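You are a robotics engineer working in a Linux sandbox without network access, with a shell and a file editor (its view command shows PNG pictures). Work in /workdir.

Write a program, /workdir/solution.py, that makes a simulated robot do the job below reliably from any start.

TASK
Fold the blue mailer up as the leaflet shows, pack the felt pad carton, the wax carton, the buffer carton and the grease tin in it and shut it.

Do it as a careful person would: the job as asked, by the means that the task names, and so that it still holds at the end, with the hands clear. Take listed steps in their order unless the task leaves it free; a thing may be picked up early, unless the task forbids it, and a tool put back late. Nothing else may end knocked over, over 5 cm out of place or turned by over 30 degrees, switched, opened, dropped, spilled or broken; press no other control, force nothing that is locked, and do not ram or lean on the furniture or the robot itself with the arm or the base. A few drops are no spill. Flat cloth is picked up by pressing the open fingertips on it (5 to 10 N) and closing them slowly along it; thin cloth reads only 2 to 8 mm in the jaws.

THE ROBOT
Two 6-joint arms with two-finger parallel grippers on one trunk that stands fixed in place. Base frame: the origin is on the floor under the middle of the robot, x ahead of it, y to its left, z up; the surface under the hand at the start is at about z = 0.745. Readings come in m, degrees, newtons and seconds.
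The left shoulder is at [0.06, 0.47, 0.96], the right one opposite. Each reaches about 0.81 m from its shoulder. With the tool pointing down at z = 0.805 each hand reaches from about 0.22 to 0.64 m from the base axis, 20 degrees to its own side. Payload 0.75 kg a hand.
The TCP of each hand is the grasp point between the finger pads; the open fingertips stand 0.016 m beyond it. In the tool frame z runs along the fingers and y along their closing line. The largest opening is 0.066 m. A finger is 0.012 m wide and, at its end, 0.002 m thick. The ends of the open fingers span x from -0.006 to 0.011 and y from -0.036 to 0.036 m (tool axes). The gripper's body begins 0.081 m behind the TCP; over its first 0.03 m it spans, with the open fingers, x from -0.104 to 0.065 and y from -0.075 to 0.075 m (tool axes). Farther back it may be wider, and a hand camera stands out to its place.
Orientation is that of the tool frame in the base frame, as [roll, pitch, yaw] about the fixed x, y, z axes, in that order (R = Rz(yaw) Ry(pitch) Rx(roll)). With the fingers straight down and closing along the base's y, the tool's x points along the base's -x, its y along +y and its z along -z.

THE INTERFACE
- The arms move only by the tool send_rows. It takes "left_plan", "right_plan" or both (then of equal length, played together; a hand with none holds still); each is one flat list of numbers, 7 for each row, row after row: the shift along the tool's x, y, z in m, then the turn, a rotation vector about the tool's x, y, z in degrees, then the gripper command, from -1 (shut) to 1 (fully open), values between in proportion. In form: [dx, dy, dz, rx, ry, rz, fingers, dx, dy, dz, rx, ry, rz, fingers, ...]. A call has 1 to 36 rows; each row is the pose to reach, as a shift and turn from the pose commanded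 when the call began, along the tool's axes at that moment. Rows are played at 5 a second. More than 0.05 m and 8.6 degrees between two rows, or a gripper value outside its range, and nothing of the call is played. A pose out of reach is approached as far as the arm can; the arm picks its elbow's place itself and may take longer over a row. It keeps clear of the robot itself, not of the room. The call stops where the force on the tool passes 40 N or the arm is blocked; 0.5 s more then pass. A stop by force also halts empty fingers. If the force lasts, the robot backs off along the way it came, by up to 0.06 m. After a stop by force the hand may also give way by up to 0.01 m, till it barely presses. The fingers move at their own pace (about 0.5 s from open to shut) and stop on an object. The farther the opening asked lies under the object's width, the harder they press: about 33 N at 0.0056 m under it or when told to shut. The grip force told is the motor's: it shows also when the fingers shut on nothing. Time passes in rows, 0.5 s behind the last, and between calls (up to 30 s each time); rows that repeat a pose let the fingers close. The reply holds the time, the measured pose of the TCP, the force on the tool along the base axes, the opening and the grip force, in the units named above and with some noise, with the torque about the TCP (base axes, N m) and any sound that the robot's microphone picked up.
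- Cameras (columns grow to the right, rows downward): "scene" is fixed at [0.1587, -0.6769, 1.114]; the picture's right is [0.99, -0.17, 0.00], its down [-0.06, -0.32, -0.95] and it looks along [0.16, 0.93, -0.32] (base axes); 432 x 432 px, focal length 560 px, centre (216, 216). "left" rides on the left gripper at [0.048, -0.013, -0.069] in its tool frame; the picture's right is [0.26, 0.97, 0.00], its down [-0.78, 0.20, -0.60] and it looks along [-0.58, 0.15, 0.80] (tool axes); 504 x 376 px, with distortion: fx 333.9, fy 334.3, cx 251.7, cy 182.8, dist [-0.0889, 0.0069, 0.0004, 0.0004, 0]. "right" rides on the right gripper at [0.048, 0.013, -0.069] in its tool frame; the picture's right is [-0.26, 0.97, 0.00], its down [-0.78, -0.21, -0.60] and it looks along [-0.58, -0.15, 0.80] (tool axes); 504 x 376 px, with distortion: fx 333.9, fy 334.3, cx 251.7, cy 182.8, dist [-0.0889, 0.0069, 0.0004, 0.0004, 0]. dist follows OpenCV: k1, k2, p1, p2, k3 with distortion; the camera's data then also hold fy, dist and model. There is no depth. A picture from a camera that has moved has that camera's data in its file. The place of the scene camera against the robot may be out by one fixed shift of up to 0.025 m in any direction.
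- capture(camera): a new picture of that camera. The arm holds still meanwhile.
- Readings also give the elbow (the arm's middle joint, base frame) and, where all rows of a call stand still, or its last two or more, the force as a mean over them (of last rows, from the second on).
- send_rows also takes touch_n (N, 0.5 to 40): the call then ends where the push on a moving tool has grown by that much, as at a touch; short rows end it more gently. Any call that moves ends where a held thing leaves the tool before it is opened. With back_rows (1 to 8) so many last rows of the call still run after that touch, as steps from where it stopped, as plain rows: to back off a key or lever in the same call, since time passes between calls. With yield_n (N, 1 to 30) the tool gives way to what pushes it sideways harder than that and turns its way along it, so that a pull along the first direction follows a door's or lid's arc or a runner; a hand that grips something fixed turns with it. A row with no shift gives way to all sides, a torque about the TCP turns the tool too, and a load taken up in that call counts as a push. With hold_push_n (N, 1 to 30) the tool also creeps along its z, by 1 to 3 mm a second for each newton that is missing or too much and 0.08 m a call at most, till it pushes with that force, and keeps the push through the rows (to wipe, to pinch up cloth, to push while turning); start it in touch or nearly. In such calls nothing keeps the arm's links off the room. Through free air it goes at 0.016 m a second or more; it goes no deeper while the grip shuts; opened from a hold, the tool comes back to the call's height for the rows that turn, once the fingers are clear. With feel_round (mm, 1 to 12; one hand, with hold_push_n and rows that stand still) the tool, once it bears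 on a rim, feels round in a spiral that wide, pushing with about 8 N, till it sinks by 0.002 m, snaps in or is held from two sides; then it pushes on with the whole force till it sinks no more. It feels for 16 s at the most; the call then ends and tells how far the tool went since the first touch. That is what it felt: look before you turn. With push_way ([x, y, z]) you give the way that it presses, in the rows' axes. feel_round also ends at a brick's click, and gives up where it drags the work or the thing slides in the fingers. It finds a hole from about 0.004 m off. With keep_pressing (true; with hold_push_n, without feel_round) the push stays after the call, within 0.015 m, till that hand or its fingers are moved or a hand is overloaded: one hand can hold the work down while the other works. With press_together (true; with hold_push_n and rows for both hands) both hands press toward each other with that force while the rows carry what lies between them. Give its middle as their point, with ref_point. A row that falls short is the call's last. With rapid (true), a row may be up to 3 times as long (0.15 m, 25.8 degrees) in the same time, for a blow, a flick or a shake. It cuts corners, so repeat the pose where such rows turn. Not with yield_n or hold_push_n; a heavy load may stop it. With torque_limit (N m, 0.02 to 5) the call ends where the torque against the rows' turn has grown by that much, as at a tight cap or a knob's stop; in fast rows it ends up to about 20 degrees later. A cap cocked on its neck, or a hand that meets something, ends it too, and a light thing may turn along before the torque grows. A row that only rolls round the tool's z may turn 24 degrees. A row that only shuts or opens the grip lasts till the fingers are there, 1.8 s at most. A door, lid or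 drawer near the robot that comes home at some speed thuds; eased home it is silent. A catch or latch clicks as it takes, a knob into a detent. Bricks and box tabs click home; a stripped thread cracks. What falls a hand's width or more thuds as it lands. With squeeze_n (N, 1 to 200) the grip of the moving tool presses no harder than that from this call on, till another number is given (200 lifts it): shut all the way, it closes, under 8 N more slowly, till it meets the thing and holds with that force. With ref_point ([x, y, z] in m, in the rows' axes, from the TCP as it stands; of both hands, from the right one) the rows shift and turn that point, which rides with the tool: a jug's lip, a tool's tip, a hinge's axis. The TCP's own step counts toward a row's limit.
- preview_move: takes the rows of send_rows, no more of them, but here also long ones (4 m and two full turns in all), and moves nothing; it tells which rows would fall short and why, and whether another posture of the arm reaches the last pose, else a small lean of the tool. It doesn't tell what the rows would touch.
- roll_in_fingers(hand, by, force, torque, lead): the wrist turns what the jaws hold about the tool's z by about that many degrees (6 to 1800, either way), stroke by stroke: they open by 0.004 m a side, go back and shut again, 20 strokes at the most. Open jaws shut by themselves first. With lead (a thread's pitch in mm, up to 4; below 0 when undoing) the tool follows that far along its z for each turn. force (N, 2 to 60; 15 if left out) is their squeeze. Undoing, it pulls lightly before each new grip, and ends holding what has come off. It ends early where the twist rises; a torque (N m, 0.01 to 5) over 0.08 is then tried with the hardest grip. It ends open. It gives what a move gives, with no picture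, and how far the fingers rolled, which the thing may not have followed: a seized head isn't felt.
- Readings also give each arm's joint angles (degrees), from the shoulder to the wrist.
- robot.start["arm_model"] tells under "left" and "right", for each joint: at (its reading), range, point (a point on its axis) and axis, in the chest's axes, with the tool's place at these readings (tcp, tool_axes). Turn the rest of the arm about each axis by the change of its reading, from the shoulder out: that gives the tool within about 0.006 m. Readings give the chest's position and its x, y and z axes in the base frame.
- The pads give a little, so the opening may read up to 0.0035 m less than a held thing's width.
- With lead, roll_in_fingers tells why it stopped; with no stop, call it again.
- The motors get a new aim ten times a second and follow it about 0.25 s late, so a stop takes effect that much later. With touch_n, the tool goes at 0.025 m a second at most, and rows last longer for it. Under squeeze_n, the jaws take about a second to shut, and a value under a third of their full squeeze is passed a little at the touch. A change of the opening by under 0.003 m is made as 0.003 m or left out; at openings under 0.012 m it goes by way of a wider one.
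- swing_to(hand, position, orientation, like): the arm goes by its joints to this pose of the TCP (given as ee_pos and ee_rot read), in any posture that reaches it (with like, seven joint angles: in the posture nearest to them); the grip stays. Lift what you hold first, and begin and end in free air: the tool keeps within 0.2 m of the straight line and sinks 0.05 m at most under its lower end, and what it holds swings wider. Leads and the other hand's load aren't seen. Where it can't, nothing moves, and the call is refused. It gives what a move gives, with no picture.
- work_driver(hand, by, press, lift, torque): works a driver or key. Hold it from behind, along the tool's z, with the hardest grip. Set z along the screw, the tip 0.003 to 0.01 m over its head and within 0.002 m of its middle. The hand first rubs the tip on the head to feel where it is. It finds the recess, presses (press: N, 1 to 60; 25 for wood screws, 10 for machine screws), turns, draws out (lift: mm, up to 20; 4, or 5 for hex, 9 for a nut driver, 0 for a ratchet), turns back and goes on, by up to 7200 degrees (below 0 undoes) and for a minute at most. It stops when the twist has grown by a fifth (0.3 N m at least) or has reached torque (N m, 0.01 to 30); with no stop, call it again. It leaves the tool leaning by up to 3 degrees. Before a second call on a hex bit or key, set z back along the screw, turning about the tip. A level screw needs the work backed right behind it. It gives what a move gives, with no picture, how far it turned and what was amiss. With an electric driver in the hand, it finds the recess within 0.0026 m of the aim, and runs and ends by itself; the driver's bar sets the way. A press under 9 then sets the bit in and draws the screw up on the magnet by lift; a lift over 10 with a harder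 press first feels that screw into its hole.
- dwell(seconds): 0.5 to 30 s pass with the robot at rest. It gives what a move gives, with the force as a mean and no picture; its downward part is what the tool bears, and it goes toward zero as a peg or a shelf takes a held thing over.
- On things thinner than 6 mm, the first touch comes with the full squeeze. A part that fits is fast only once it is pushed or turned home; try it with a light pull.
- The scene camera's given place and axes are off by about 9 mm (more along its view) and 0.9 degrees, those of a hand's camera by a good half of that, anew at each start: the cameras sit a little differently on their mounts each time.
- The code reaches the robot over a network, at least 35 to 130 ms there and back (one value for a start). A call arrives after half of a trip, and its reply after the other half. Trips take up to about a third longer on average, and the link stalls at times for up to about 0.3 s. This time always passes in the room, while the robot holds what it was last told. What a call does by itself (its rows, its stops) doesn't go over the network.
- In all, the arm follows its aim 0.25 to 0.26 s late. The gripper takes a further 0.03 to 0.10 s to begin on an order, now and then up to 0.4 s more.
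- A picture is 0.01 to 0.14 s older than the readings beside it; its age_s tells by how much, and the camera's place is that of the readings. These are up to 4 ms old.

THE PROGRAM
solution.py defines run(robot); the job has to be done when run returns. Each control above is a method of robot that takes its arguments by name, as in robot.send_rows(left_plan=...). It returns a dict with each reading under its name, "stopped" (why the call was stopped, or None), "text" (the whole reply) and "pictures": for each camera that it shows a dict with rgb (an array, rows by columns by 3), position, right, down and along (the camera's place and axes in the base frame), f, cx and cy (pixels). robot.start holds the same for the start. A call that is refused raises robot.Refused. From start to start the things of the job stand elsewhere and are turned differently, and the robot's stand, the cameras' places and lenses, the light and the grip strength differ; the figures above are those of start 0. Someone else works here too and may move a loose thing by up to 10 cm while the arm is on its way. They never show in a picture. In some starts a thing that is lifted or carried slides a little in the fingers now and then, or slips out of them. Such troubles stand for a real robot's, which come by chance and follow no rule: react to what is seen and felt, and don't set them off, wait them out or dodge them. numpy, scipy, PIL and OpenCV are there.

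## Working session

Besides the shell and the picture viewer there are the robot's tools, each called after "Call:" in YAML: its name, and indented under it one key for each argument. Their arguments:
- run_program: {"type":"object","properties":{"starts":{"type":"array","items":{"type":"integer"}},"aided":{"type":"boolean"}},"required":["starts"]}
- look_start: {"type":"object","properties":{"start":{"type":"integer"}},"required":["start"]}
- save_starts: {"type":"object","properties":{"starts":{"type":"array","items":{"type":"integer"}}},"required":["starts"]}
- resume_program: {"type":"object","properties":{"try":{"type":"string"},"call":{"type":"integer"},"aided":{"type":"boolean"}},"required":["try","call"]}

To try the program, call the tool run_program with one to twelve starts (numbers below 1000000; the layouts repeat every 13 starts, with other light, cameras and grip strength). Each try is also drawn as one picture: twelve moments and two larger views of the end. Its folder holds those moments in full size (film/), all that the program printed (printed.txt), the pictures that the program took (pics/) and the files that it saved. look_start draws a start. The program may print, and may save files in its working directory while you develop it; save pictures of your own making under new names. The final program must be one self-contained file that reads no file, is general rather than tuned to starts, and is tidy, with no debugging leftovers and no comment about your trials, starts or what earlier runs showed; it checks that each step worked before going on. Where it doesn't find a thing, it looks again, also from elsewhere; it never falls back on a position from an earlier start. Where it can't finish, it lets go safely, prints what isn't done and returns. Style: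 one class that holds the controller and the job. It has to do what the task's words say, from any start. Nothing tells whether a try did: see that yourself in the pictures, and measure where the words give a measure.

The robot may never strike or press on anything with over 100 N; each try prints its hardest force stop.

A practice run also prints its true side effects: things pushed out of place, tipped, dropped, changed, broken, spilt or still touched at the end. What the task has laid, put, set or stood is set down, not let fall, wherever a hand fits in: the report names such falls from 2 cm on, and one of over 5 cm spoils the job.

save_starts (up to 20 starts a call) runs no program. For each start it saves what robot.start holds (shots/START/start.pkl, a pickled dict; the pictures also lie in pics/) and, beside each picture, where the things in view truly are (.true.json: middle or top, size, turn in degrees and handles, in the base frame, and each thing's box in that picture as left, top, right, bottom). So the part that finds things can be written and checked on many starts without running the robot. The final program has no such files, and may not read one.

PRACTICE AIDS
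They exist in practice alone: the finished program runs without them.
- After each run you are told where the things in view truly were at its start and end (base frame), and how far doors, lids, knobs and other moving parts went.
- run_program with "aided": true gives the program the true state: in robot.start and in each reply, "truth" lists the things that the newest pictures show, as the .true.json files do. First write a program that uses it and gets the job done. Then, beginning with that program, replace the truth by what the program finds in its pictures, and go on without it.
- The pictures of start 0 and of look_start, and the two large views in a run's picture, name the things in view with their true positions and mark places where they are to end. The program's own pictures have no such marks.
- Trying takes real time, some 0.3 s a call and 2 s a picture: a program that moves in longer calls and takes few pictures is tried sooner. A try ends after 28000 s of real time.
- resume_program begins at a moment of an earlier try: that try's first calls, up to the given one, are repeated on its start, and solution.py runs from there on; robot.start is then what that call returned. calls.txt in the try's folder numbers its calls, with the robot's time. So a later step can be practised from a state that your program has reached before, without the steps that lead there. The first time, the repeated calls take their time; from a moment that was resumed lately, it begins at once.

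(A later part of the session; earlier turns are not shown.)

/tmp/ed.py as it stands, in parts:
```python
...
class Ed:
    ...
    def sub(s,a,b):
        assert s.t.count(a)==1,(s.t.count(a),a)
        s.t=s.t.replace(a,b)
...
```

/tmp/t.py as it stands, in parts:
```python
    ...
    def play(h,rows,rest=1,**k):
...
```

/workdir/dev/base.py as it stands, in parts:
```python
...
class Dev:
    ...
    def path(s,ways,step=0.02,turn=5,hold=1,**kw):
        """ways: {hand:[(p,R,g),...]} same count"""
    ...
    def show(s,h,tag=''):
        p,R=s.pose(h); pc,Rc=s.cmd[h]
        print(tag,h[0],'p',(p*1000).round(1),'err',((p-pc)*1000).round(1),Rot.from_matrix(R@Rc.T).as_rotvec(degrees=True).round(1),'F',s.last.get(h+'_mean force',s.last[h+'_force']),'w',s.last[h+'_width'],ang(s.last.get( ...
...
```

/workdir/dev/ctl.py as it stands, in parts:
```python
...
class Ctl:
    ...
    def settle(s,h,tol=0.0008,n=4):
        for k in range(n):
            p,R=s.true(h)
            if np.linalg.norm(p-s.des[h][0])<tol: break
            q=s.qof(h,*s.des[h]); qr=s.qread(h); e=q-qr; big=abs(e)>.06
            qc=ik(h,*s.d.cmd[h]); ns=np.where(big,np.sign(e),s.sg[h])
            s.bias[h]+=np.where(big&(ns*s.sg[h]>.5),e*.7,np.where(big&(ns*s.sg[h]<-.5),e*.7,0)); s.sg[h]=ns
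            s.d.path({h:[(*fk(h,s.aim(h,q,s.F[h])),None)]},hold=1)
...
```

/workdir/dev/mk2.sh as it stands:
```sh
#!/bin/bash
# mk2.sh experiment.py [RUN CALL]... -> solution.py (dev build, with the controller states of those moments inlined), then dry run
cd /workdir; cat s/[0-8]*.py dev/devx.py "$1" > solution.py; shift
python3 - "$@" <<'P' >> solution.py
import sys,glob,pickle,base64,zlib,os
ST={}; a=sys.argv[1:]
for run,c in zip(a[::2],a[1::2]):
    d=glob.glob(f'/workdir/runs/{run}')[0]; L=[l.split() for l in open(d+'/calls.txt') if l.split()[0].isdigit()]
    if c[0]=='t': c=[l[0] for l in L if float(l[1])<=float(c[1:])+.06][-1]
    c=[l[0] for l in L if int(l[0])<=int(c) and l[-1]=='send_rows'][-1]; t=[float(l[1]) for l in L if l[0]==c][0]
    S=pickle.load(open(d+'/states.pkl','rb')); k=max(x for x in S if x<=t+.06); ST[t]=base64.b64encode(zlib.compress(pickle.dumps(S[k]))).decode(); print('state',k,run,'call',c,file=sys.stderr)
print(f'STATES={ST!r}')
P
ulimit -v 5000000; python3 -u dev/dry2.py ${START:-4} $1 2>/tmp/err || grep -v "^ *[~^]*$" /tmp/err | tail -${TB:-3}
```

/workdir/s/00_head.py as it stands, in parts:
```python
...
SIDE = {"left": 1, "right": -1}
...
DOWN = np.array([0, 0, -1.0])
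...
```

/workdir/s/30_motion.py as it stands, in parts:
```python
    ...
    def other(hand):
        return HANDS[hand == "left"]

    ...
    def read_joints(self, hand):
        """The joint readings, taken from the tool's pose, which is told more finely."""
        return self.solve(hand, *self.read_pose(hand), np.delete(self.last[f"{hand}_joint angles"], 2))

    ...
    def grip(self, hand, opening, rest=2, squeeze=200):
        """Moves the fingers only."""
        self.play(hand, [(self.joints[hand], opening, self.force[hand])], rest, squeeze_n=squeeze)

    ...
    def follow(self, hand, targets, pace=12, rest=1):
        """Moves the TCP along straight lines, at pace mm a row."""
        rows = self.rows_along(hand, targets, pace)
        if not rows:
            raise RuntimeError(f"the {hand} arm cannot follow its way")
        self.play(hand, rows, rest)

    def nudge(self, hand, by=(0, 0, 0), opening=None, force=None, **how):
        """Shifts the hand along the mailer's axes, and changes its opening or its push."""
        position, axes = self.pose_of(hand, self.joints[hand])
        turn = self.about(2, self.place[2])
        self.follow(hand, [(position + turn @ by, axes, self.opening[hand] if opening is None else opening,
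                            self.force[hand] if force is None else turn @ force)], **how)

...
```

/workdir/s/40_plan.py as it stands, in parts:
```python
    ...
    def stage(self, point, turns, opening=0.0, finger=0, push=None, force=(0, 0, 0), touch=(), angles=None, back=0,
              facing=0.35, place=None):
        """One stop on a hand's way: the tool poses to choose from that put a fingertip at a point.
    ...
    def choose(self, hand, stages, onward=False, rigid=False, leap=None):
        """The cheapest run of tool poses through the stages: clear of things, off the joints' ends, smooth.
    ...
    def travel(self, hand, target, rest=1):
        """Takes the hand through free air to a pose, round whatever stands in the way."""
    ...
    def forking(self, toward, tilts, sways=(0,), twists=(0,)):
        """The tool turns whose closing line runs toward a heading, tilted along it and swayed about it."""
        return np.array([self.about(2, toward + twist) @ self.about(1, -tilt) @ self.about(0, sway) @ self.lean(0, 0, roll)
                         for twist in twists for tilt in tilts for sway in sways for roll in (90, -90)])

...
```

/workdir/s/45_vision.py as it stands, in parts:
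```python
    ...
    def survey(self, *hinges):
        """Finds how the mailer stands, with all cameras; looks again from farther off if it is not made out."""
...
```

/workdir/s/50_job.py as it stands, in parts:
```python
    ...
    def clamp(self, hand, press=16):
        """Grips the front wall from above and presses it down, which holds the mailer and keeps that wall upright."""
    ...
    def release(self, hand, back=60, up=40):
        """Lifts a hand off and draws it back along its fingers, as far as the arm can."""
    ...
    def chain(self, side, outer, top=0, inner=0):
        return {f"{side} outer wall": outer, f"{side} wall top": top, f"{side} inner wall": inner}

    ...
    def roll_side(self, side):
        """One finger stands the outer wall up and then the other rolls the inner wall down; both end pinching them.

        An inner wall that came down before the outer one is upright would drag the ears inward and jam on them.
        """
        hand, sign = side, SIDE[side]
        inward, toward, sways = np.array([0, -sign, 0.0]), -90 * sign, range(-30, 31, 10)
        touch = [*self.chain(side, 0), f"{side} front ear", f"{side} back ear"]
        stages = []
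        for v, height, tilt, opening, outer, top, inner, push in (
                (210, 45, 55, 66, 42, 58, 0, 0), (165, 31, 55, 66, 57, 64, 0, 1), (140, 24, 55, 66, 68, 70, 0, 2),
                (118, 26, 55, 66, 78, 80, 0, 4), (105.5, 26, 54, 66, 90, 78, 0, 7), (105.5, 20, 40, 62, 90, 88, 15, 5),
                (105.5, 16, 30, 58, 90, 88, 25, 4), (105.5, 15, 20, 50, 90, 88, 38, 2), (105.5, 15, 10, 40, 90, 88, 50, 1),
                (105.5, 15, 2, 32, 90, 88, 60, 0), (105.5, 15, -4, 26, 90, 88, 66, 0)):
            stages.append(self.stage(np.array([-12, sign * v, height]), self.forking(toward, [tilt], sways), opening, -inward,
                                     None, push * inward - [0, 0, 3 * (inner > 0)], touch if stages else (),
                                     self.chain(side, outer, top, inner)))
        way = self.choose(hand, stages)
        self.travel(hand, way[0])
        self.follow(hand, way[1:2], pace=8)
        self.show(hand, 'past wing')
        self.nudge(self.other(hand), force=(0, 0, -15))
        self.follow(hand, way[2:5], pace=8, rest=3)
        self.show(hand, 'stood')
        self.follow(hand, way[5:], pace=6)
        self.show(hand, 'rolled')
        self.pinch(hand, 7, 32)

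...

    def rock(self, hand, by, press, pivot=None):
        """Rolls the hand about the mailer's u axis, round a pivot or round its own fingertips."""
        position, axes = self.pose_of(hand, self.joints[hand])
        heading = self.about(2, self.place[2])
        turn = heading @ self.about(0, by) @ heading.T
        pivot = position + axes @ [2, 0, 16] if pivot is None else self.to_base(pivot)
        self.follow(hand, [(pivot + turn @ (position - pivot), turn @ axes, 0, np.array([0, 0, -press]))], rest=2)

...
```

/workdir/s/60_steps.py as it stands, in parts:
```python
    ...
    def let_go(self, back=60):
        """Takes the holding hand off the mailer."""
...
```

```bash
cd /workdir && cat dev/ed.py && python3 - <<'E'
import sys; sys.path.insert(0,'dev'); from ed import Ed
with Ed('s/50_job.py') as e:
    e.sub('''                (210, 45, 55, 66, 42, 58, 0, 0), (165, 31, 55, 66, 57, 64, 0, 1), (140, 24, 55, 66, 68, 70, 0, 2),
                (118, 26, 55, 66, 78, 80, 0, 4), (105.5, 26, 54, 66, 90, 78, 0, 7), (105.5, 20, 40, 62, 90, 88, 15, 5),
                (105.5, 16, 30, 58, 90, 88, 25, 4), (105.5, 15, 20, 50, 90, 88, 38, 2), (105.5, 15, 10, 40, 90, 88, 50, 1),
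                (105.5, 15, 2, 32, 90, 88, 60, 0), (105.5, 15, -4, 26, 90, 88, 66, 0)):''',
'''                (210, 36, 55, 66, 42, 58, 0, 0), (180, 30, 55, 66, 47, 58, 0, 0), (160, 34, 55, 66, 57, 62, 0, 1),
                (140, 38, 55, 66, 68, 62, 0, 2), (120, 40, 55, 66, 79, 60, 0, 3), (105.5, 41, 54, 66, 90, 56, 0, 4),
                (105.5, 34, 45, 66, 90, 70, 0, 4), (105.5, 28, 37, 64, 90, 88, 5, 4), (105.5, 23, 28, 58, 90, 88, 20, 3),
                (105.5, 21, 19, 50, 90, 88, 35, 2), (105.5, 21, 10, 40, 90, 88, 47, 1), (105.5, 21, 2, 32, 90, 88, 57, 0),
                (105.5, 21, -4, 26, 90, 88, 64, 0)):''')
    e.sub('''        self.follow(hand, way[1:2], pace=8)
        self.show(hand, 'past wing')
        self.nudge(self.other(hand), force=(0, 0, -15))
        self.follow(hand, way[2:5], pace=8, rest=3)
        self.show(hand, 'stood')
        self.follow(hand, way[5:], pace=6)''','''        self.follow(hand, way[1:3], pace=8)
        self.show(hand, 'past wing')
        self.nudge(self.other(hand), force=(0, 0, -15))
        self.follow(hand, way[3:6], pace=8, rest=3)
        self.show(hand, 'stood')
        self.follow(hand, way[6:], pace=6)''')
    e.sub('''    def rock(self, hand, by, press, pivot=None):''','''    def press_side(self, side):
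        """Presses on the top of a side that stands with its tabs only part way in, at one spot after another, till they click."""
        turns = self.forking(0, range(0, 31, 10), range(-40, 41, 10))
        for u in (0, 25, -25):
            stops = ((30, 0), (8, 0), (0, 14), (0, 24), (8, 0), (30, 0))
            way = self.choose(side, [self.stage(np.array([u, SIDE[side] * 98.5, 68.5 + up]), turns, push=DOWN, force=press * DOWN,
                                                touch=self.chain(side, 0)) for up, press in stops], rigid=True)
            self.travel(side, way[0])
            self.follow(side, way[1:2])
            self.settle(side)
            for stop in way[2:4]:
                self.follow(side, [stop], pace=4, rest=2)
                self.show(side, 'pressed')
            self.follow(side, way[4:], rest=0)
            if self.clicked:
                return

    def rock(self, hand, by, press, pivot=None):''')
E
cat > dev/e72.py <<'E'
def exp(s):
    side,holder='right','left'; s.clicked=False
    s.trace=1; s.roll_side(side); s.trace=False
    s.angles.update(s.chain(side,90,60,118)); s.let_go(50); s.holder=side; s.survey(); s.clamp(holder,8); s.holder,s.hold=holder,(s.clamp,holder)
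    sign=-1
    s.play(side,[(s.read_joints(side),0,4*DOWN)],4); s.show(side,'anch'); s.rock(side,-6*sign,4); s.show(side,'back6')
    s.grip(side,0,4,5); s.show(side,'light'); s.rock(side,-4*sign,2); s.show(side,'back4'); s.grip(side,0,4,22); s.show(side,'sq')
    for by,press in ((6,6),(4,8)): s.rock(side,by*sign,press); s.show(side,'rock')
    s.nudge(side,force=(0,0,0),rest=0); s.grip(side,30); s.show(side,'open'); s.release(side,70,10); s.nudge(holder,force=(0,0,-16))
    s.angles.update(s.chain(side,45,60,55)); s.survey('back wall',*s.chain(side,0)); s.show(side,'left')
    if s.angles['right outer wall']>80 or s.fake:
        s.angles.update(s.chain(side,90,75,105)); s.press_side(side); s.survey()
E
START=0 dev/mk2.sh dev/e72.py 127_start52 t801.5 | tail -12; grep -n -B3 -A3 " 80[01]\.[0-9] s" runs/127_start52/calls.txt
```

```text
import re
class Ed:
    def __init__(s,p): s.p='/workdir/'+p; s.t=open(s.p).read()
    def __enter__(s): return s
    def __exit__(s,e,*a):
        if not e: open(s.p,'w').write(s.t)
    def sub(s,a,b):
        assert s.t.count(a)==1,(s.t.count(a),a)
        s.t=s.t.replace(a,b)
    def func(s,name,new):
        m=re.search(r'(    @staticmethod\n)?    def %s\(.*?(?=\n    def |\n    @|\n    # ---|\Z)'%name,s.t,re.S)
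        s.t=s.t[:m.start()]+(new.strip('\n')+'\n' if new else '')+s.t[m.end()+(0 if new else 1):]
roll_side r q5 53 cost 47 gap 21 24 25 33 38 36 27 16 9 9 9 9 9 | 66/57/103 66/57/103 52/34/123 -11/20/-168 rw:b[-122   23  -87] 10 lid:b[-122  -35  -83] 13
park l q5 75 cost 1 gap 28 | -120/30/60
clamp l q5 30 cost 9 gap 33 19 19 | -90/20/0 -90/20/0 -90/20/0
park r q5 84 cost 0 gap 40 | 60/10/135
press_sid r q5 52 cost 1 gap 27 21 18 18 21 27 | 27/22/-116 27/22/-116 27/22/-116 27/22/-116
press_sid r q5 41 cost 1 gap 27 16 12 12 16 27 | 59/48/-138 59/48/-138 59/48/-138 59/48/-138
press_sid r q5 57 cost 1 gap 30 16 11 11 16 30 | 78/41/-165 78/41/-165 78/41/-165 78/41/-165
park r q5 56 cost 0 gap 40 | 60/30/-120
DONE @1360
DONE @1360
dry ok: robot 86 s, cpu 1.8 s, max rotvec step 7.8
405-405 795.2 s send_rows
406-406 796.8 s send_rows
407-407 799.3 s send_rows
408:408 800.8 s send_rows
409:409 800.9 s capture
410:410 801.0 s capture
411-411 804.4 s send_rows
412-412 806.4 s send_rows
413-413 807.4 s send_rowsstate 800.8 127_start52 call 408
```

```bash
cd /workdir && sed -i 's/turns = self.forking(0, range(0, 31, 10), range(-40, 41, 10))/turns = self.forking(0, range(0, 31, 10), (-10, 0, 10))/' s/50_job.py && START=0 dev/mk2.sh dev/e72.py 127_start52 t801.5 | tail -8
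```

```text
park r q5 84 cost 0 gap 40 | 60/10/135
press_sid r q5 52 cost 1 gap 27 21 18 18 21 27 | 27/22/-116 27/22/-116 27/22/-116 27/22/-116
press_sid r q5 39 cost 1 gap 24 17 11 11 17 24 | 19/31/-107 19/31/-107 19/31/-107 19/31/-107
press_sid r q5 65 cost 2 gap 34 17 10 10 17 34 | 45/14/-135 45/14/-135 45/14/-135 45/14/-135
park r q5 75 cost 0 gap 40 | 15/14/-90
DONE @1360
DONE @1360
dry ok: robot 86 s, cpu 1.5 s, max rotvec step 7.8
state 800.8 127_start52 call 408
```

Call:
resume_program:
  try: "127_start52"
  call: 408
  aided: true

```text
start 52: the program ran to its end; ended at 890 s after 60 calls; force stops 0; side effects: spares kit was pushed out of place; spares box front is still touched; picture: runs/128_start52/film.png
truly, at the start (base frame, m): blue mailer middle [0.284, 0.305, 0.746], turned -96.0 degrees; felt pad carton middle [0.331, -0.221, 0.763], turned 160.0 degrees; blue mailer inside top [0.288, 0.305, 0.748], turned -96.0 degrees; wax carton middle [0.354, -0.157, 0.763], turned 160.0 degrees; buffer carton middle [0.377, -0.095, 0.763], turned 160.0 degrees; grease tin middle [0.361, -0.015, 0.763], turned 160.0 degrees; spares board middle [0.364, -0.129, 0.749], turned 160.0 degrees; blue mailer back wall middle [0.377, 0.295, 0.746], turned to -0.0 degrees (shut 90.0, open 0.0); blue mailer lid middle [0.469, 0.285, 0.746], turned to -0.0 degrees (shut 90.0, open 0.0); blue mailer left back ear middle [0.39, 0.422, 0.746], turned to 0.0 degrees (shut 90.0, open 0.0); blue mailer left lid wing middle [0.482, 0.4, 0.746], turned to 0.0 degrees (shut 90.0, open 0.0); blue mailer right inner wall middle [0.261, 0.099, 0.746], turned to 0.0 degrees (shut 90.0, open 0.0); blue mailer left outer wall middle [0.299, 0.44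, 0.746], turned to 0.0 degrees (shut 90.0, open 0.0); blue mailer right back ear middle [0.362, 0.168, 0.746], turned to 0.0 degrees (shut 90.0, open 0.0); blue mailer right lid wing middle [0.457, 0.169, 0.746], turned to 0.0 degrees (shut 90.0, open 0.0); blue mailer tuck flap middle [0.557, 0.275, 0.746], turned to -0.0 degrees (shut 90.0, open 0.0)
truly, at the end (base frame, m): blue mailer middle [0.373, 0.133, 0.747], turned -60.0 degrees; felt pad carton middle [0.33, -0.348, 0.763], turned 157.0 degrees; blue mailer inside top [0.377, 0.135, 0.748], turned -60.0 degrees; wax carton middle [0.357, -0.285, 0.763], turned 157.0 degrees; buffer carton middle [0.382, -0.225, 0.763], turned 158.0 degrees; grease tin middle [0.37, -0.142, 0.763], turned 157.0 degrees; blue mailer front wall middle [0.32, 0.103, 0.779], turned to 89.4 degrees (shut 90.0, open 0.0); blue mailer left front ear middle [0.292, 0.206, 0.778], turned to 83.6 degrees (shut 90.0, open 0.0); blue mailer left back ear middle [0.35, 0.245, 0.778], turned to 71.7 degrees (shut 90.0, open 0.0); blue mailer left outer wall middle [0.306, 0.251, 0.747], turned to 0.2 degrees (shut 90.0, open 0.0); blue mailer back wall middle [0.426, 0.164, 0.779], turned to 90.3 degrees (shut 90.0, open 0.0); blue mailer lid middle [0.427, 0.164, 0.871], turned to -1.0 degrees (shut 90.0, open 0.0); blue mailer left wall top middle [0.288, 0.282, 0.747], turned to 0.0 degrees (shut 90.0, open 0.0); blue mailer right lid wing middle [0.485, 0.063, 0.872], turned to -0.6 degrees (shut 90.0, open 0.0); blue mailer left lid wing middle [0.369, 0.265, 0.872], turned to 1.1 degrees (shut 90.0, open 0.0); blue mailer right inner wall middle [0.421, 0.05, 0.78], turned to 97.0 degrees (shut 90.0, open 0.0)
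truly, parts that move: blue mailer back wall turns from 90 (shut) to 0 (open) degrees: -0 at the start, -0 to 147.5 on the way, 90.3 at the end; blue mailer lid turns from 90 (shut) to 0 (open) degrees: -0 at the start, -1.2 to 1.2 on the way, -1 at the end; blue mailer left back ear turns from 90 (shut) to 0 (open) degrees: 0 at the start, -30.8 to 147.5 on the way, 71.7 at the end; blue mailer left lid wing turns from 90 (shut) to 0 (open) degrees: 0 at the start, 0 to 1.2 on the way, 1.1 at the end; blue mailer right inner wall turns from 90 (shut) to 0 (open) degrees: 0 at the start, -0.9 to 111.7 on the way, 97 at the end; blue mailer left outer wall turns from 90 (shut) to 0 (open) degrees: 0 at the start, 0 to 4.5 on the way, 0.2 at the end; blue mailer right back ear turns from 90 (shut) to 0 (open) degrees: 0 at the start, -9.6 to 145.7 on the way, 89.7 at the end; blue mailer right lid wing turns from 90 (shut) to 0 (open) degrees: 0 at the start, -0.6 to 3.2 on the way, -0.6 at the end
DONE @890
```

```bash
cd /workdir; cut -c1-170 runs/128_start52/trace.txt
```

```text
roll_side r q5 53 cost 47 gap 21 24 25 33 38 36 27 16 9 9 9 9 9 | 66/57/103 66/57/103 52/34/123 -11/20/-168 rw:b[-122   23  -87] 10 lid:b[-122  -35  -83] 13
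@806.4 past wing r -13,-136,63 e -1,4,1 F -3,-2,-3 w65.7  M380,125,30 rwt=68 lbe=70 riw=1 row=61 rfe=89 lfe=84 rbe=86 lw=1
1 r -15,-113,66 e -3,8,-0 F -2,-2,-4 w65.7  M380,125,30 t1 rwt=75 riw=2 row=70 low=1 rbe=89
2 r -14,-96,70 e -2,4,2 F -9,-5,2 w65.9  M380,125,30 t2 rwt=72 row=77
3 r -9,-91,70 e 3,-5,2 F -14,-10,4 w65.9  M381,125,30 t2 rwt=66 row=84 lfe=85
@811.4 stood r -9,-91,70 e 3,-5,2 F -14,-10,4 w65.9 
1 r -7,-87,61 e 5,-6,3 F -3,-7,-1 w65.9  M381,125,30 t2 rwt=76 riw=9
2 r -7,-84,52 e 4,-5,5 F -7,-7,4 w63.6  M380,125,30 t1 rwt=72 riw=25 row=85
3 r -7,-84,43 e 5,-5,6 F -1,-4,6 w56.7  M380,125,30 rwt=67 riw=47 lfe=84
4 r -10,-82,31 e 2,-1,2 F -9,-6,5 w49.3  M378,126,29 riw=67 row=88 rwt=66
5 r -11,-85,26 e 1,0,1 F 9,3,1 w38.9  M378,127,29 riw=80 lbe=72 lfe=86
6 r -12,-87,22 e 0,1,0 F -10,-6,4 w32.1  riw=90
7 r -13,-92,19 e -1,-0,-1 F -14,-8,4 w24.4  riw=99 row=89 rwt=67
@828.6 rolled r -13,-92,19 e -1,-0,-1 F -14,-8,4 w24.4 
@830.4 pinch r -11,-99,18 e 1,-7,-2 F -8,-7,5 w8.8  M378,128,29 riw=111 rwt=69
@843 obs0 0.06 378,129,30 e4,-4,-0 bw=91
clamp l q5 31 cost 8 gap 40 18 18 | -90/20/-0 -90/20/-0 -90/20/-0
@852.4 pinch l -64,39,49 e -1,-1,1 F -2,7,1 w2.3  M373,134,30 fw=88 lfe=84 bw=91 low=0 lid=-1
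@855.2 anch r -10,-98,18 e 0,0,-0 F -9,-6,7 w8.6  M373,133,30
@856.6 back6 r -9,-98,17 e 0,1,-0 F 11,6,2 w8.4  M373,134,30
@858.2 light r -9,-98,17 e 0,1,-1 F 12,6,2 w9.0 
@859.3 back4 r -9,-98,17 e 0,1,-1 F 10,5,1 w9.7 
@860.9 sq r -9,-98,17 e 0,1,-1 F 10,5,0 w9.5  M373,134,30
@862.3 rock r -11,-98,17 e -1,-0,-1 F -10,-6,6 w8.4  M373,133,30
@863.5 rock r -11,-99,17 e -1,-0,-1 F -9,-6,7 w8.6  row=90
@865.7 open r -10,-95,17 e -0,3,-1 F -5,-3,1 w29.6 
@870 obs1 0.06 378,129,30 e5,-4,-0 bw=90 rfe=94(90) row=91 rwt=116(80) riw=63(99)
@870.4 left r -117,-119,253 e -1,4,-4 F 9,5,1 w65.7  M373,133,30 riw=99 rwt=80
@883.0 pressed r -2,-100,69 e -2,-1,-2 F 1,1,15 w0.0  M373,133,30 fw=89
@884.2 pressed r -3,-101,68 e -3,-2,-2 F -3,-1,22 w0.0  rwt=82 riw=97
@890 obs2 0.07 377,129,30 e4,-4,-0 rfe=94(90) riw=105(97)
DONE @890
```

```bash
cd /workdir; ls; cat s/60_steps.py
```

```text
dev
pics
runs
s
shots
solution.py
start0

    # ---- the job ----

    def let_go(self, back=60):
        """Takes the holding hand off the mailer."""
        hand, pinned = self.holder, self.hold and self.hold[0] == self.pin_base
        self.holder = self.hold = None
        if hand:
            if not pinned:
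                self.nudge(hand, force=(0, 0, 0), rest=0)
                self.grip(hand, max(self.opening[hand], 36))
            self.release(hand, back, 10)

    def back_off(self):
        """Opens both hands and draws them back as far as they can be, the holding one last."""
        hands = sorted(HANDS, key=lambda hand: hand == self.holder)
        self.holder = self.hold = self.carried = None
        for hand in hands:
            try:
                self.anchor(hand)
                if self.fingertip(hand)[2] < 260:
                    self.grip(hand, min(self.last[f"{hand}_width"] * 1000 + 14, OPEN))
                    self.release(hand, 70, 20)
                else:
                    self.nudge(hand, (0, 50 * SIDE[hand], 0))
                self.anchor(hand)
            except (RuntimeError, self.robot.Refused) as trouble:
                print(f"the {hand} hand could not draw back: {trouble}")

    def secure(self, *hold):
        """Holds the mailer in a certain way, given as a method, a hand and what else that takes."""
        if hold != self.hold:
            if self.hold:
                self.let_go()
                self.survey()
            hold[0](*hold[1:])
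            self.holder, self.hold = hold[1], hold
            self.survey()

    def is_at(self, goal, within=(15, 18, 6)):
        return (np.abs(self.place - goal) < within).all()

    def make_way(self, hand, goal):
        """Draws the other hand back if a hand is to move the mailer toward it."""
        nearer = SIDE[hand] * (self.place[1] - goal[1])
        if nearer > 30:
            self.park(self.other(hand), min(360 + nearer, 500))

    def bring(self, hand, goal, hold=None):
        """Has a hand clamp the front wall, or take another hold, and keep the mailer so at a place."""
        self.secure(hold or self.clamp, hand)
        if not self.is_at(goal, (12, 12, 5)):
            self.make_way(hand, goal)
            self.drag(hand, goal)
            self.survey()

    def seek_blank(self):
        """Finds the flat blank in the scene picture and the left hand's, looking round for it if need be."""
        for spot in (None, (380, 220), (380, 380), (400, 60)):
            if spot:
                self.look_from("left", self.lookouts("left", spot, (380, 430)))
            if self.find_blank([self.sample_mailer(self.view(camera), True) for camera in ("left", "scene")]):
                return
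        raise RuntimeError("the blank is not found")

    def take_bearings(self, count):
        """Calibrates with so many pictures a hand, and anew from the old values where these do not agree."""
        for _ in range(3):
            known = copy.deepcopy((self.offset, self.stand, self.mount))
            if self.calibrate(count):
                return
            self.offset, self.stand, self.mount = known
            self.seek_blank()
        raise RuntimeError("the cameras do not agree on the blank")

    def shift_board(self, goal, names):
        """Drags the board, with these goods on it, toward a place."""
        spots = [(u, v, 0) for u in range(-60, 61, 6) for v in (-20, 0, 20)]
        for _ in range(5):
            place = self.things["board"]
            if np.linalg.norm(goal - place[:2]) < 18:
                return
            self.things["board"] = self.slide("right", place, goal, spots, BOARD[2], 20, ["board"])
            self.survey_goods(names)

    def arrange_board(self, names):
        """Drags the board to the right, out of the mailer's way, and so near that these goods on it are in reach."""
        board = self.things["board"]
        edge = self.box_corners(board, *BOARD)[:, 1].max()
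        aside = max(min(edge + 105, board[1] - self.table_end - 80), 0)
        x, y = (np.array([self.things[name][:2] for name in names]) - [0, aside] - SHOULDER["right"][:2]).T
        self.shift_board(board[:2] - [max((x - np.sqrt(REACH ** 2 - y ** 2)).max(), 0), aside], names)

    def shift_blank(self, goal):
        """Drags and turns the blank, while its front wall lies flat, till it is near to a place."""
        for _ in range(7):
            if self.is_at(goal):
                return
            self.let_go()
            turn = np.clip(goal[2] - self.place[2], -25, 25) * (not self.is_at(goal, (999, 999, 6)))
            spot = goal[:2] - self.turned_place(turn)[:2] + self.place[:2]
            if np.linalg.norm(spot - self.place[:2]) > (35 if turn else 0):
                self.make_way("left", spot)
                spots = [(u, 0, toward) for u in (-15, 15) for toward in (0, 45, 90, 135)]
                self.place = self.slide("left", self.place, spot, spots, CARD, 16)
            else:
                self.turn_blank(turn)
            self.survey()

    def look_round(self):
        """Gets to know the table: the blank, the leaflet that leans behind it, and the board with the goods."""
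        self.seek_blank()
        if not self.bearings:
            self.take_bearings(4)
        back = self.to_base(self.panel_points["flap"])[:, 0].max() + 25
        self.obstacles["leaflet"] = np.array([(back + 0.4 * z, self.place[1] + aside, TABLE + z)
                                              for aside in range(-260, 261, 20) for z in range(0, 261, 20)])
        self.survey_goods(GOODS)
        self.home = self.things["board"]

    def lay_out(self):
        """Puts the blank where both arms reach it, clear of the board and the leaflet."""
        for _ in range(2):
            self.arrange_board(list(GOODS))
        self.survey()
        y = max(self.box_corners(self.things["board"], *BOARD)[:, 1].max() + 260, 160)
        spots = {"back": np.array([np.clip(self.bearings[0][0][0] + 15, 315, 340), y, 5]), "front": np.array([420, y, -18])}
        self.shift_blank(spots["back"])
        self.take_bearings(7)
        self.spots = spots

    def raise_wall(self, end):
        """Does the next thing toward standing a wall up: prising its ear off the table, or swinging it by that ear."""
        wall = f"{end} wall"
        if not self.is_at(self.spots[end], (22, 25, 8)):
            self.shift_blank(self.spots[end])
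        self.secure(self.pin_base, "right", wall)
        if self.angles[wall] + self.angles[f"left {end} ear"] < 9 and self.angles[wall] < 20:
            self.pry_ear("left", end, 6)
        else:
            self.fold_wall("left", end)

    def tuck_ear(self, side, end):
        self.bring(self.other(side), (410, 170, 0))
        self.right_back_wall(side)
        self.fold_ear(side, side, end)

    def right_back_wall(self, hand, least=70):
        """Pushes the back wall upright by a wing, if it leans."""
        if self.angles["back wall"] < least:
            self.push_panel(hand, "back wall", (190, SIDE[hand] * 130), self.angles["back wall"] - 10, 94,
                            self.leaning(-90 * SIDE[hand], 90, (10, 61)), 1, f"{hand} wing")
            self.survey("back wall")

    def raise_side(self, side):
        """Bends a side up. Once the other side holds the walls upright, ears that stick out would be in its way."""
        self.bring(self.other(side), (410, 185, 10) if side == "right" else (425, 65, 27))
        if self.is_locked(self.other(side)):
            for end in ("back", "front"):
                self.fold_ear(side, side, end)
        self.lift_side(side)

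    def curl_side(self, side):
        self.bring(self.other(side), (370, 80, 15) if side == "right" else (425, 65, 27))
        self.crease_side(side)

    def lock_side(self, side):
        """Rolls a side down and clicks it home. For the first side, the back and front walls are held upright in turn."""
        holder, first = self.other(side), not self.is_locked(self.other(side))
        wall, spot = f"{side} outer wall", (380, 125, 28) if side == "right" else (425, 65, 27)
        self.bring(holder, spot)
        if self.angles[wall] < 37:
            self.push_panel(side, wall, (0, SIDE[side] * 158), self.angles[wall] - 14, 92,
                            self.leaning(-90 * SIDE[side], 50, (30, 51)), 4)
            self.angles[wall] = 45
            self.survey(*self.chain(side, 0))
        if first:
            self.bring(holder, spot, self.clamp_ear)
        self.clicked = False
        self.roll_side(side)
        self.angles.update(self.chain(side, 90, 60, 118))
        if first:
            self.let_go(50)
            self.holder = side
            self.survey()
            self.clamp(holder, 8)
            self.holder, self.hold = holder, (self.clamp, holder)
        else:
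            self.nudge(holder, force=(0, 0, -8))
        self.click_side(side)
        self.nudge(side, force=(0, 0, 0), rest=0)
        self.grip(side, 30)
        self.release(side, 70, 10)
        self.nudge(holder, force=(0, 0, -16))
        if self.clicked:
            locked = {**self.chain(side, 89.5, 81, 99), f"{side} front ear": 89.5, f"{side} back ear": 89.5}
            self.angles.update({**locked, "back wall": 88, "front wall": 88})
            self.locked.update(locked)
        else:
            self.angles.update(self.chain(side, 45, 60, 55))

    def is_locked(self, side):
        return f"{side} inner wall" in self.locked

    def is_packed(self, name):
        u, v, _ = self.to_mailer(self.box_corners(self.things[name], *GOODS[name][:2], 0)).T
        return np.abs(u - 3).max() < 62 and np.abs(v).max() < 88

    def look_inside(self, names):
        """Looks into the mailer for these goods; returns those that are not seen there."""
        names = set(names)
        for toward in (0, 90, -90):
            view = self.look_from("right", self.lookouts("right", self.place[:2], (250, 290), self.place[2] + toward, 45, (0, 15)))
            for name in sorted(names):
                place = self.find_goods(view, name, CARD)
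                if place is not None and self.footing(place) == CARD:
                    self.mark(name, place, *GOODS[name][:2], CARD + GOODS_HEIGHT)
                    names.remove(name)
            if not names:
                break
        return names

    def pack(self, name):
        if not self.is_at(PACKING_PLACE):
            self.bring(self.holder or "left", PACKING_PLACE)
        if self.holder:
            self.let_go()
            self.survey()
        self.survey_goods([name] if self.footing(self.things[name]) != CARD else [])
        place = self.things[name]
        if self.footing(place) == BOARD[2] and np.linalg.norm(place[:2] - SHOULDER["right"][:2]) > REACH + 25:
            self.arrange_board([name])
        self.attempt(f"{name} carried", self.carry, name)
        self.survey_goods(self.look_inside([name]))

    def crease_lid(self, hand, fold):
        if not self.is_at(SHUTTING_PLACE):
            self.bring("left", SHUTTING_PLACE)
        self.secure(self.clamp_side, self.other(hand))
        fold(hand)

    def shut(self):
        """Swings the lid down with its flap tucked in, or presses it home where it only stands ajar."""
        if self.angles["lid"] < 68:
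            self.secure(self.press_ridge, "left")
            self.shut_lid("right")
            self.release("right")
            self.let_go()
        else:
            self.push_panel("left" if self.place[1] > 120 else "right", "lid", (228, 0), self.angles["lid"] - 8, 91,
                            self.leaning(0, 180, (0, 31)), 18)
        self.angles.update(lid=90, flap=90)

    def tidy_up(self):
        """Slides the shut mailer out of the way, and the board back to where it stood."""
        self.survey()
        self.survey_goods([])
        if np.linalg.norm(self.home[:2] - self.things["board"][:2]) > 18:
            goal = np.array([self.place[0], self.box_corners(self.home, *BOARD)[:, 1].max() + 160])
            if goal[1] > self.place[1] + 20:
                self.place = self.slide("left", self.place, goal, [(0, 0, 90), (0, 0, 0)], 68, 12, ["lid"])
                self.survey()
                if goal[1] > self.place[1] + 35:
                    return
            self.shift_board(self.home[:2], [])

    def steps(self):
        """The job in its order: what is to be so, how to tell, how to work toward it, and what hinges that turns."""
        def past(name, angle):
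            return lambda: self.angles[name] > angle

        yield "blank and goods found", lambda: self.home is not None, self.look_round, None, 3
        yield "blank laid out", lambda: self.spots is not None, self.lay_out, None, 3
        for end in ("back", "front"):
            yield (f"{end} wall up", past(f"{end} wall", 68), lambda: self.raise_wall(end), [f"{end} wall", f"right {end} ear", f"left {end} ear"], 8)
        for side in HANDS:
            for end in ("front", "back"):
                yield (f"{side} {end} ear in", past(f"{side} {end} ear", 68), lambda: self.tuck_ear(side, end),
                       [f"{end} wall", f"{side} {end} ear"], 3)
        for side in HANDS[::-1]:
            hinges = ["back wall", *self.chain(side, 0)]
            yield f"{side} side raised", past(f"{side} outer wall", 20), lambda: self.raise_side(side), hinges, 3
            yield f"{side} side creased", past(f"{side} wall top", 40), lambda: self.curl_side(side), hinges, 3
            yield f"{side} side locked", lambda: self.is_locked(side), lambda: self.lock_side(side), hinges, 5
        for name in GOODS:
            yield f"{name} packed", lambda: self.is_packed(name), lambda: self.pack(name), [], 6
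        yield "flap folded", past("flap", 62), lambda: self.crease_lid("right", self.fold_flap), ["lid", "flap"], 3
        for hand in HANDS[::-1]:
            yield f"{hand} wing folded", past(f"{hand} wing", 80), lambda: self.crease_lid(hand, self.fold_wing), ["lid", f"{hand} wing"], 3
        yield "lid shut", past("lid", 86), self.shut, ["lid"], 3
        yield ("board back in its place", lambda: np.linalg.norm(self.home[:2] - self.things["board"][:2]) < 25,
               self.tidy_up, ["lid"], 5)
        yield "lid still shut", past("lid", 86), self.shut, ["lid"], 3

    def attempt(self, what, work, *arguments):
        """Tells whether a piece of work went through; if not, says why and draws the hands back."""
        try:
            work(*arguments)
        except (RuntimeError, self.robot.Refused) as trouble:
            print(f"{what}: {trouble}")
            self.note_trouble()
            self.back_off()
            return False
        return True

    def see_to(self, what, done, work, hinges, tries):
        """Works at a step and looks at the outcome, till it is done or the tries are used up."""
        for _ in range(tries):
            if done():
                return
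            self.attempt(what, work)
            if hinges is not None and not any(self.attempt(what, self.survey, *hinges) for _ in range(3)):
                raise RuntimeError("the outcome cannot be seen")
        if not done():
            raise RuntimeError(f"no success in {tries} tries")

    def run(self):
        """Does the job; where it cannot, it lets go and says what is left undone."""
        steps = self.steps()
        for step in steps:
            try:
                self.see_to(*step)
            except (RuntimeError, self.robot.Refused) as trouble:
                self.back_off()
                print(f"Not done ({trouble}): {', '.join([step[0], *(rest[0] for rest in steps)])}.")
                return
        print("The mailer is folded, packed and shut.")
```

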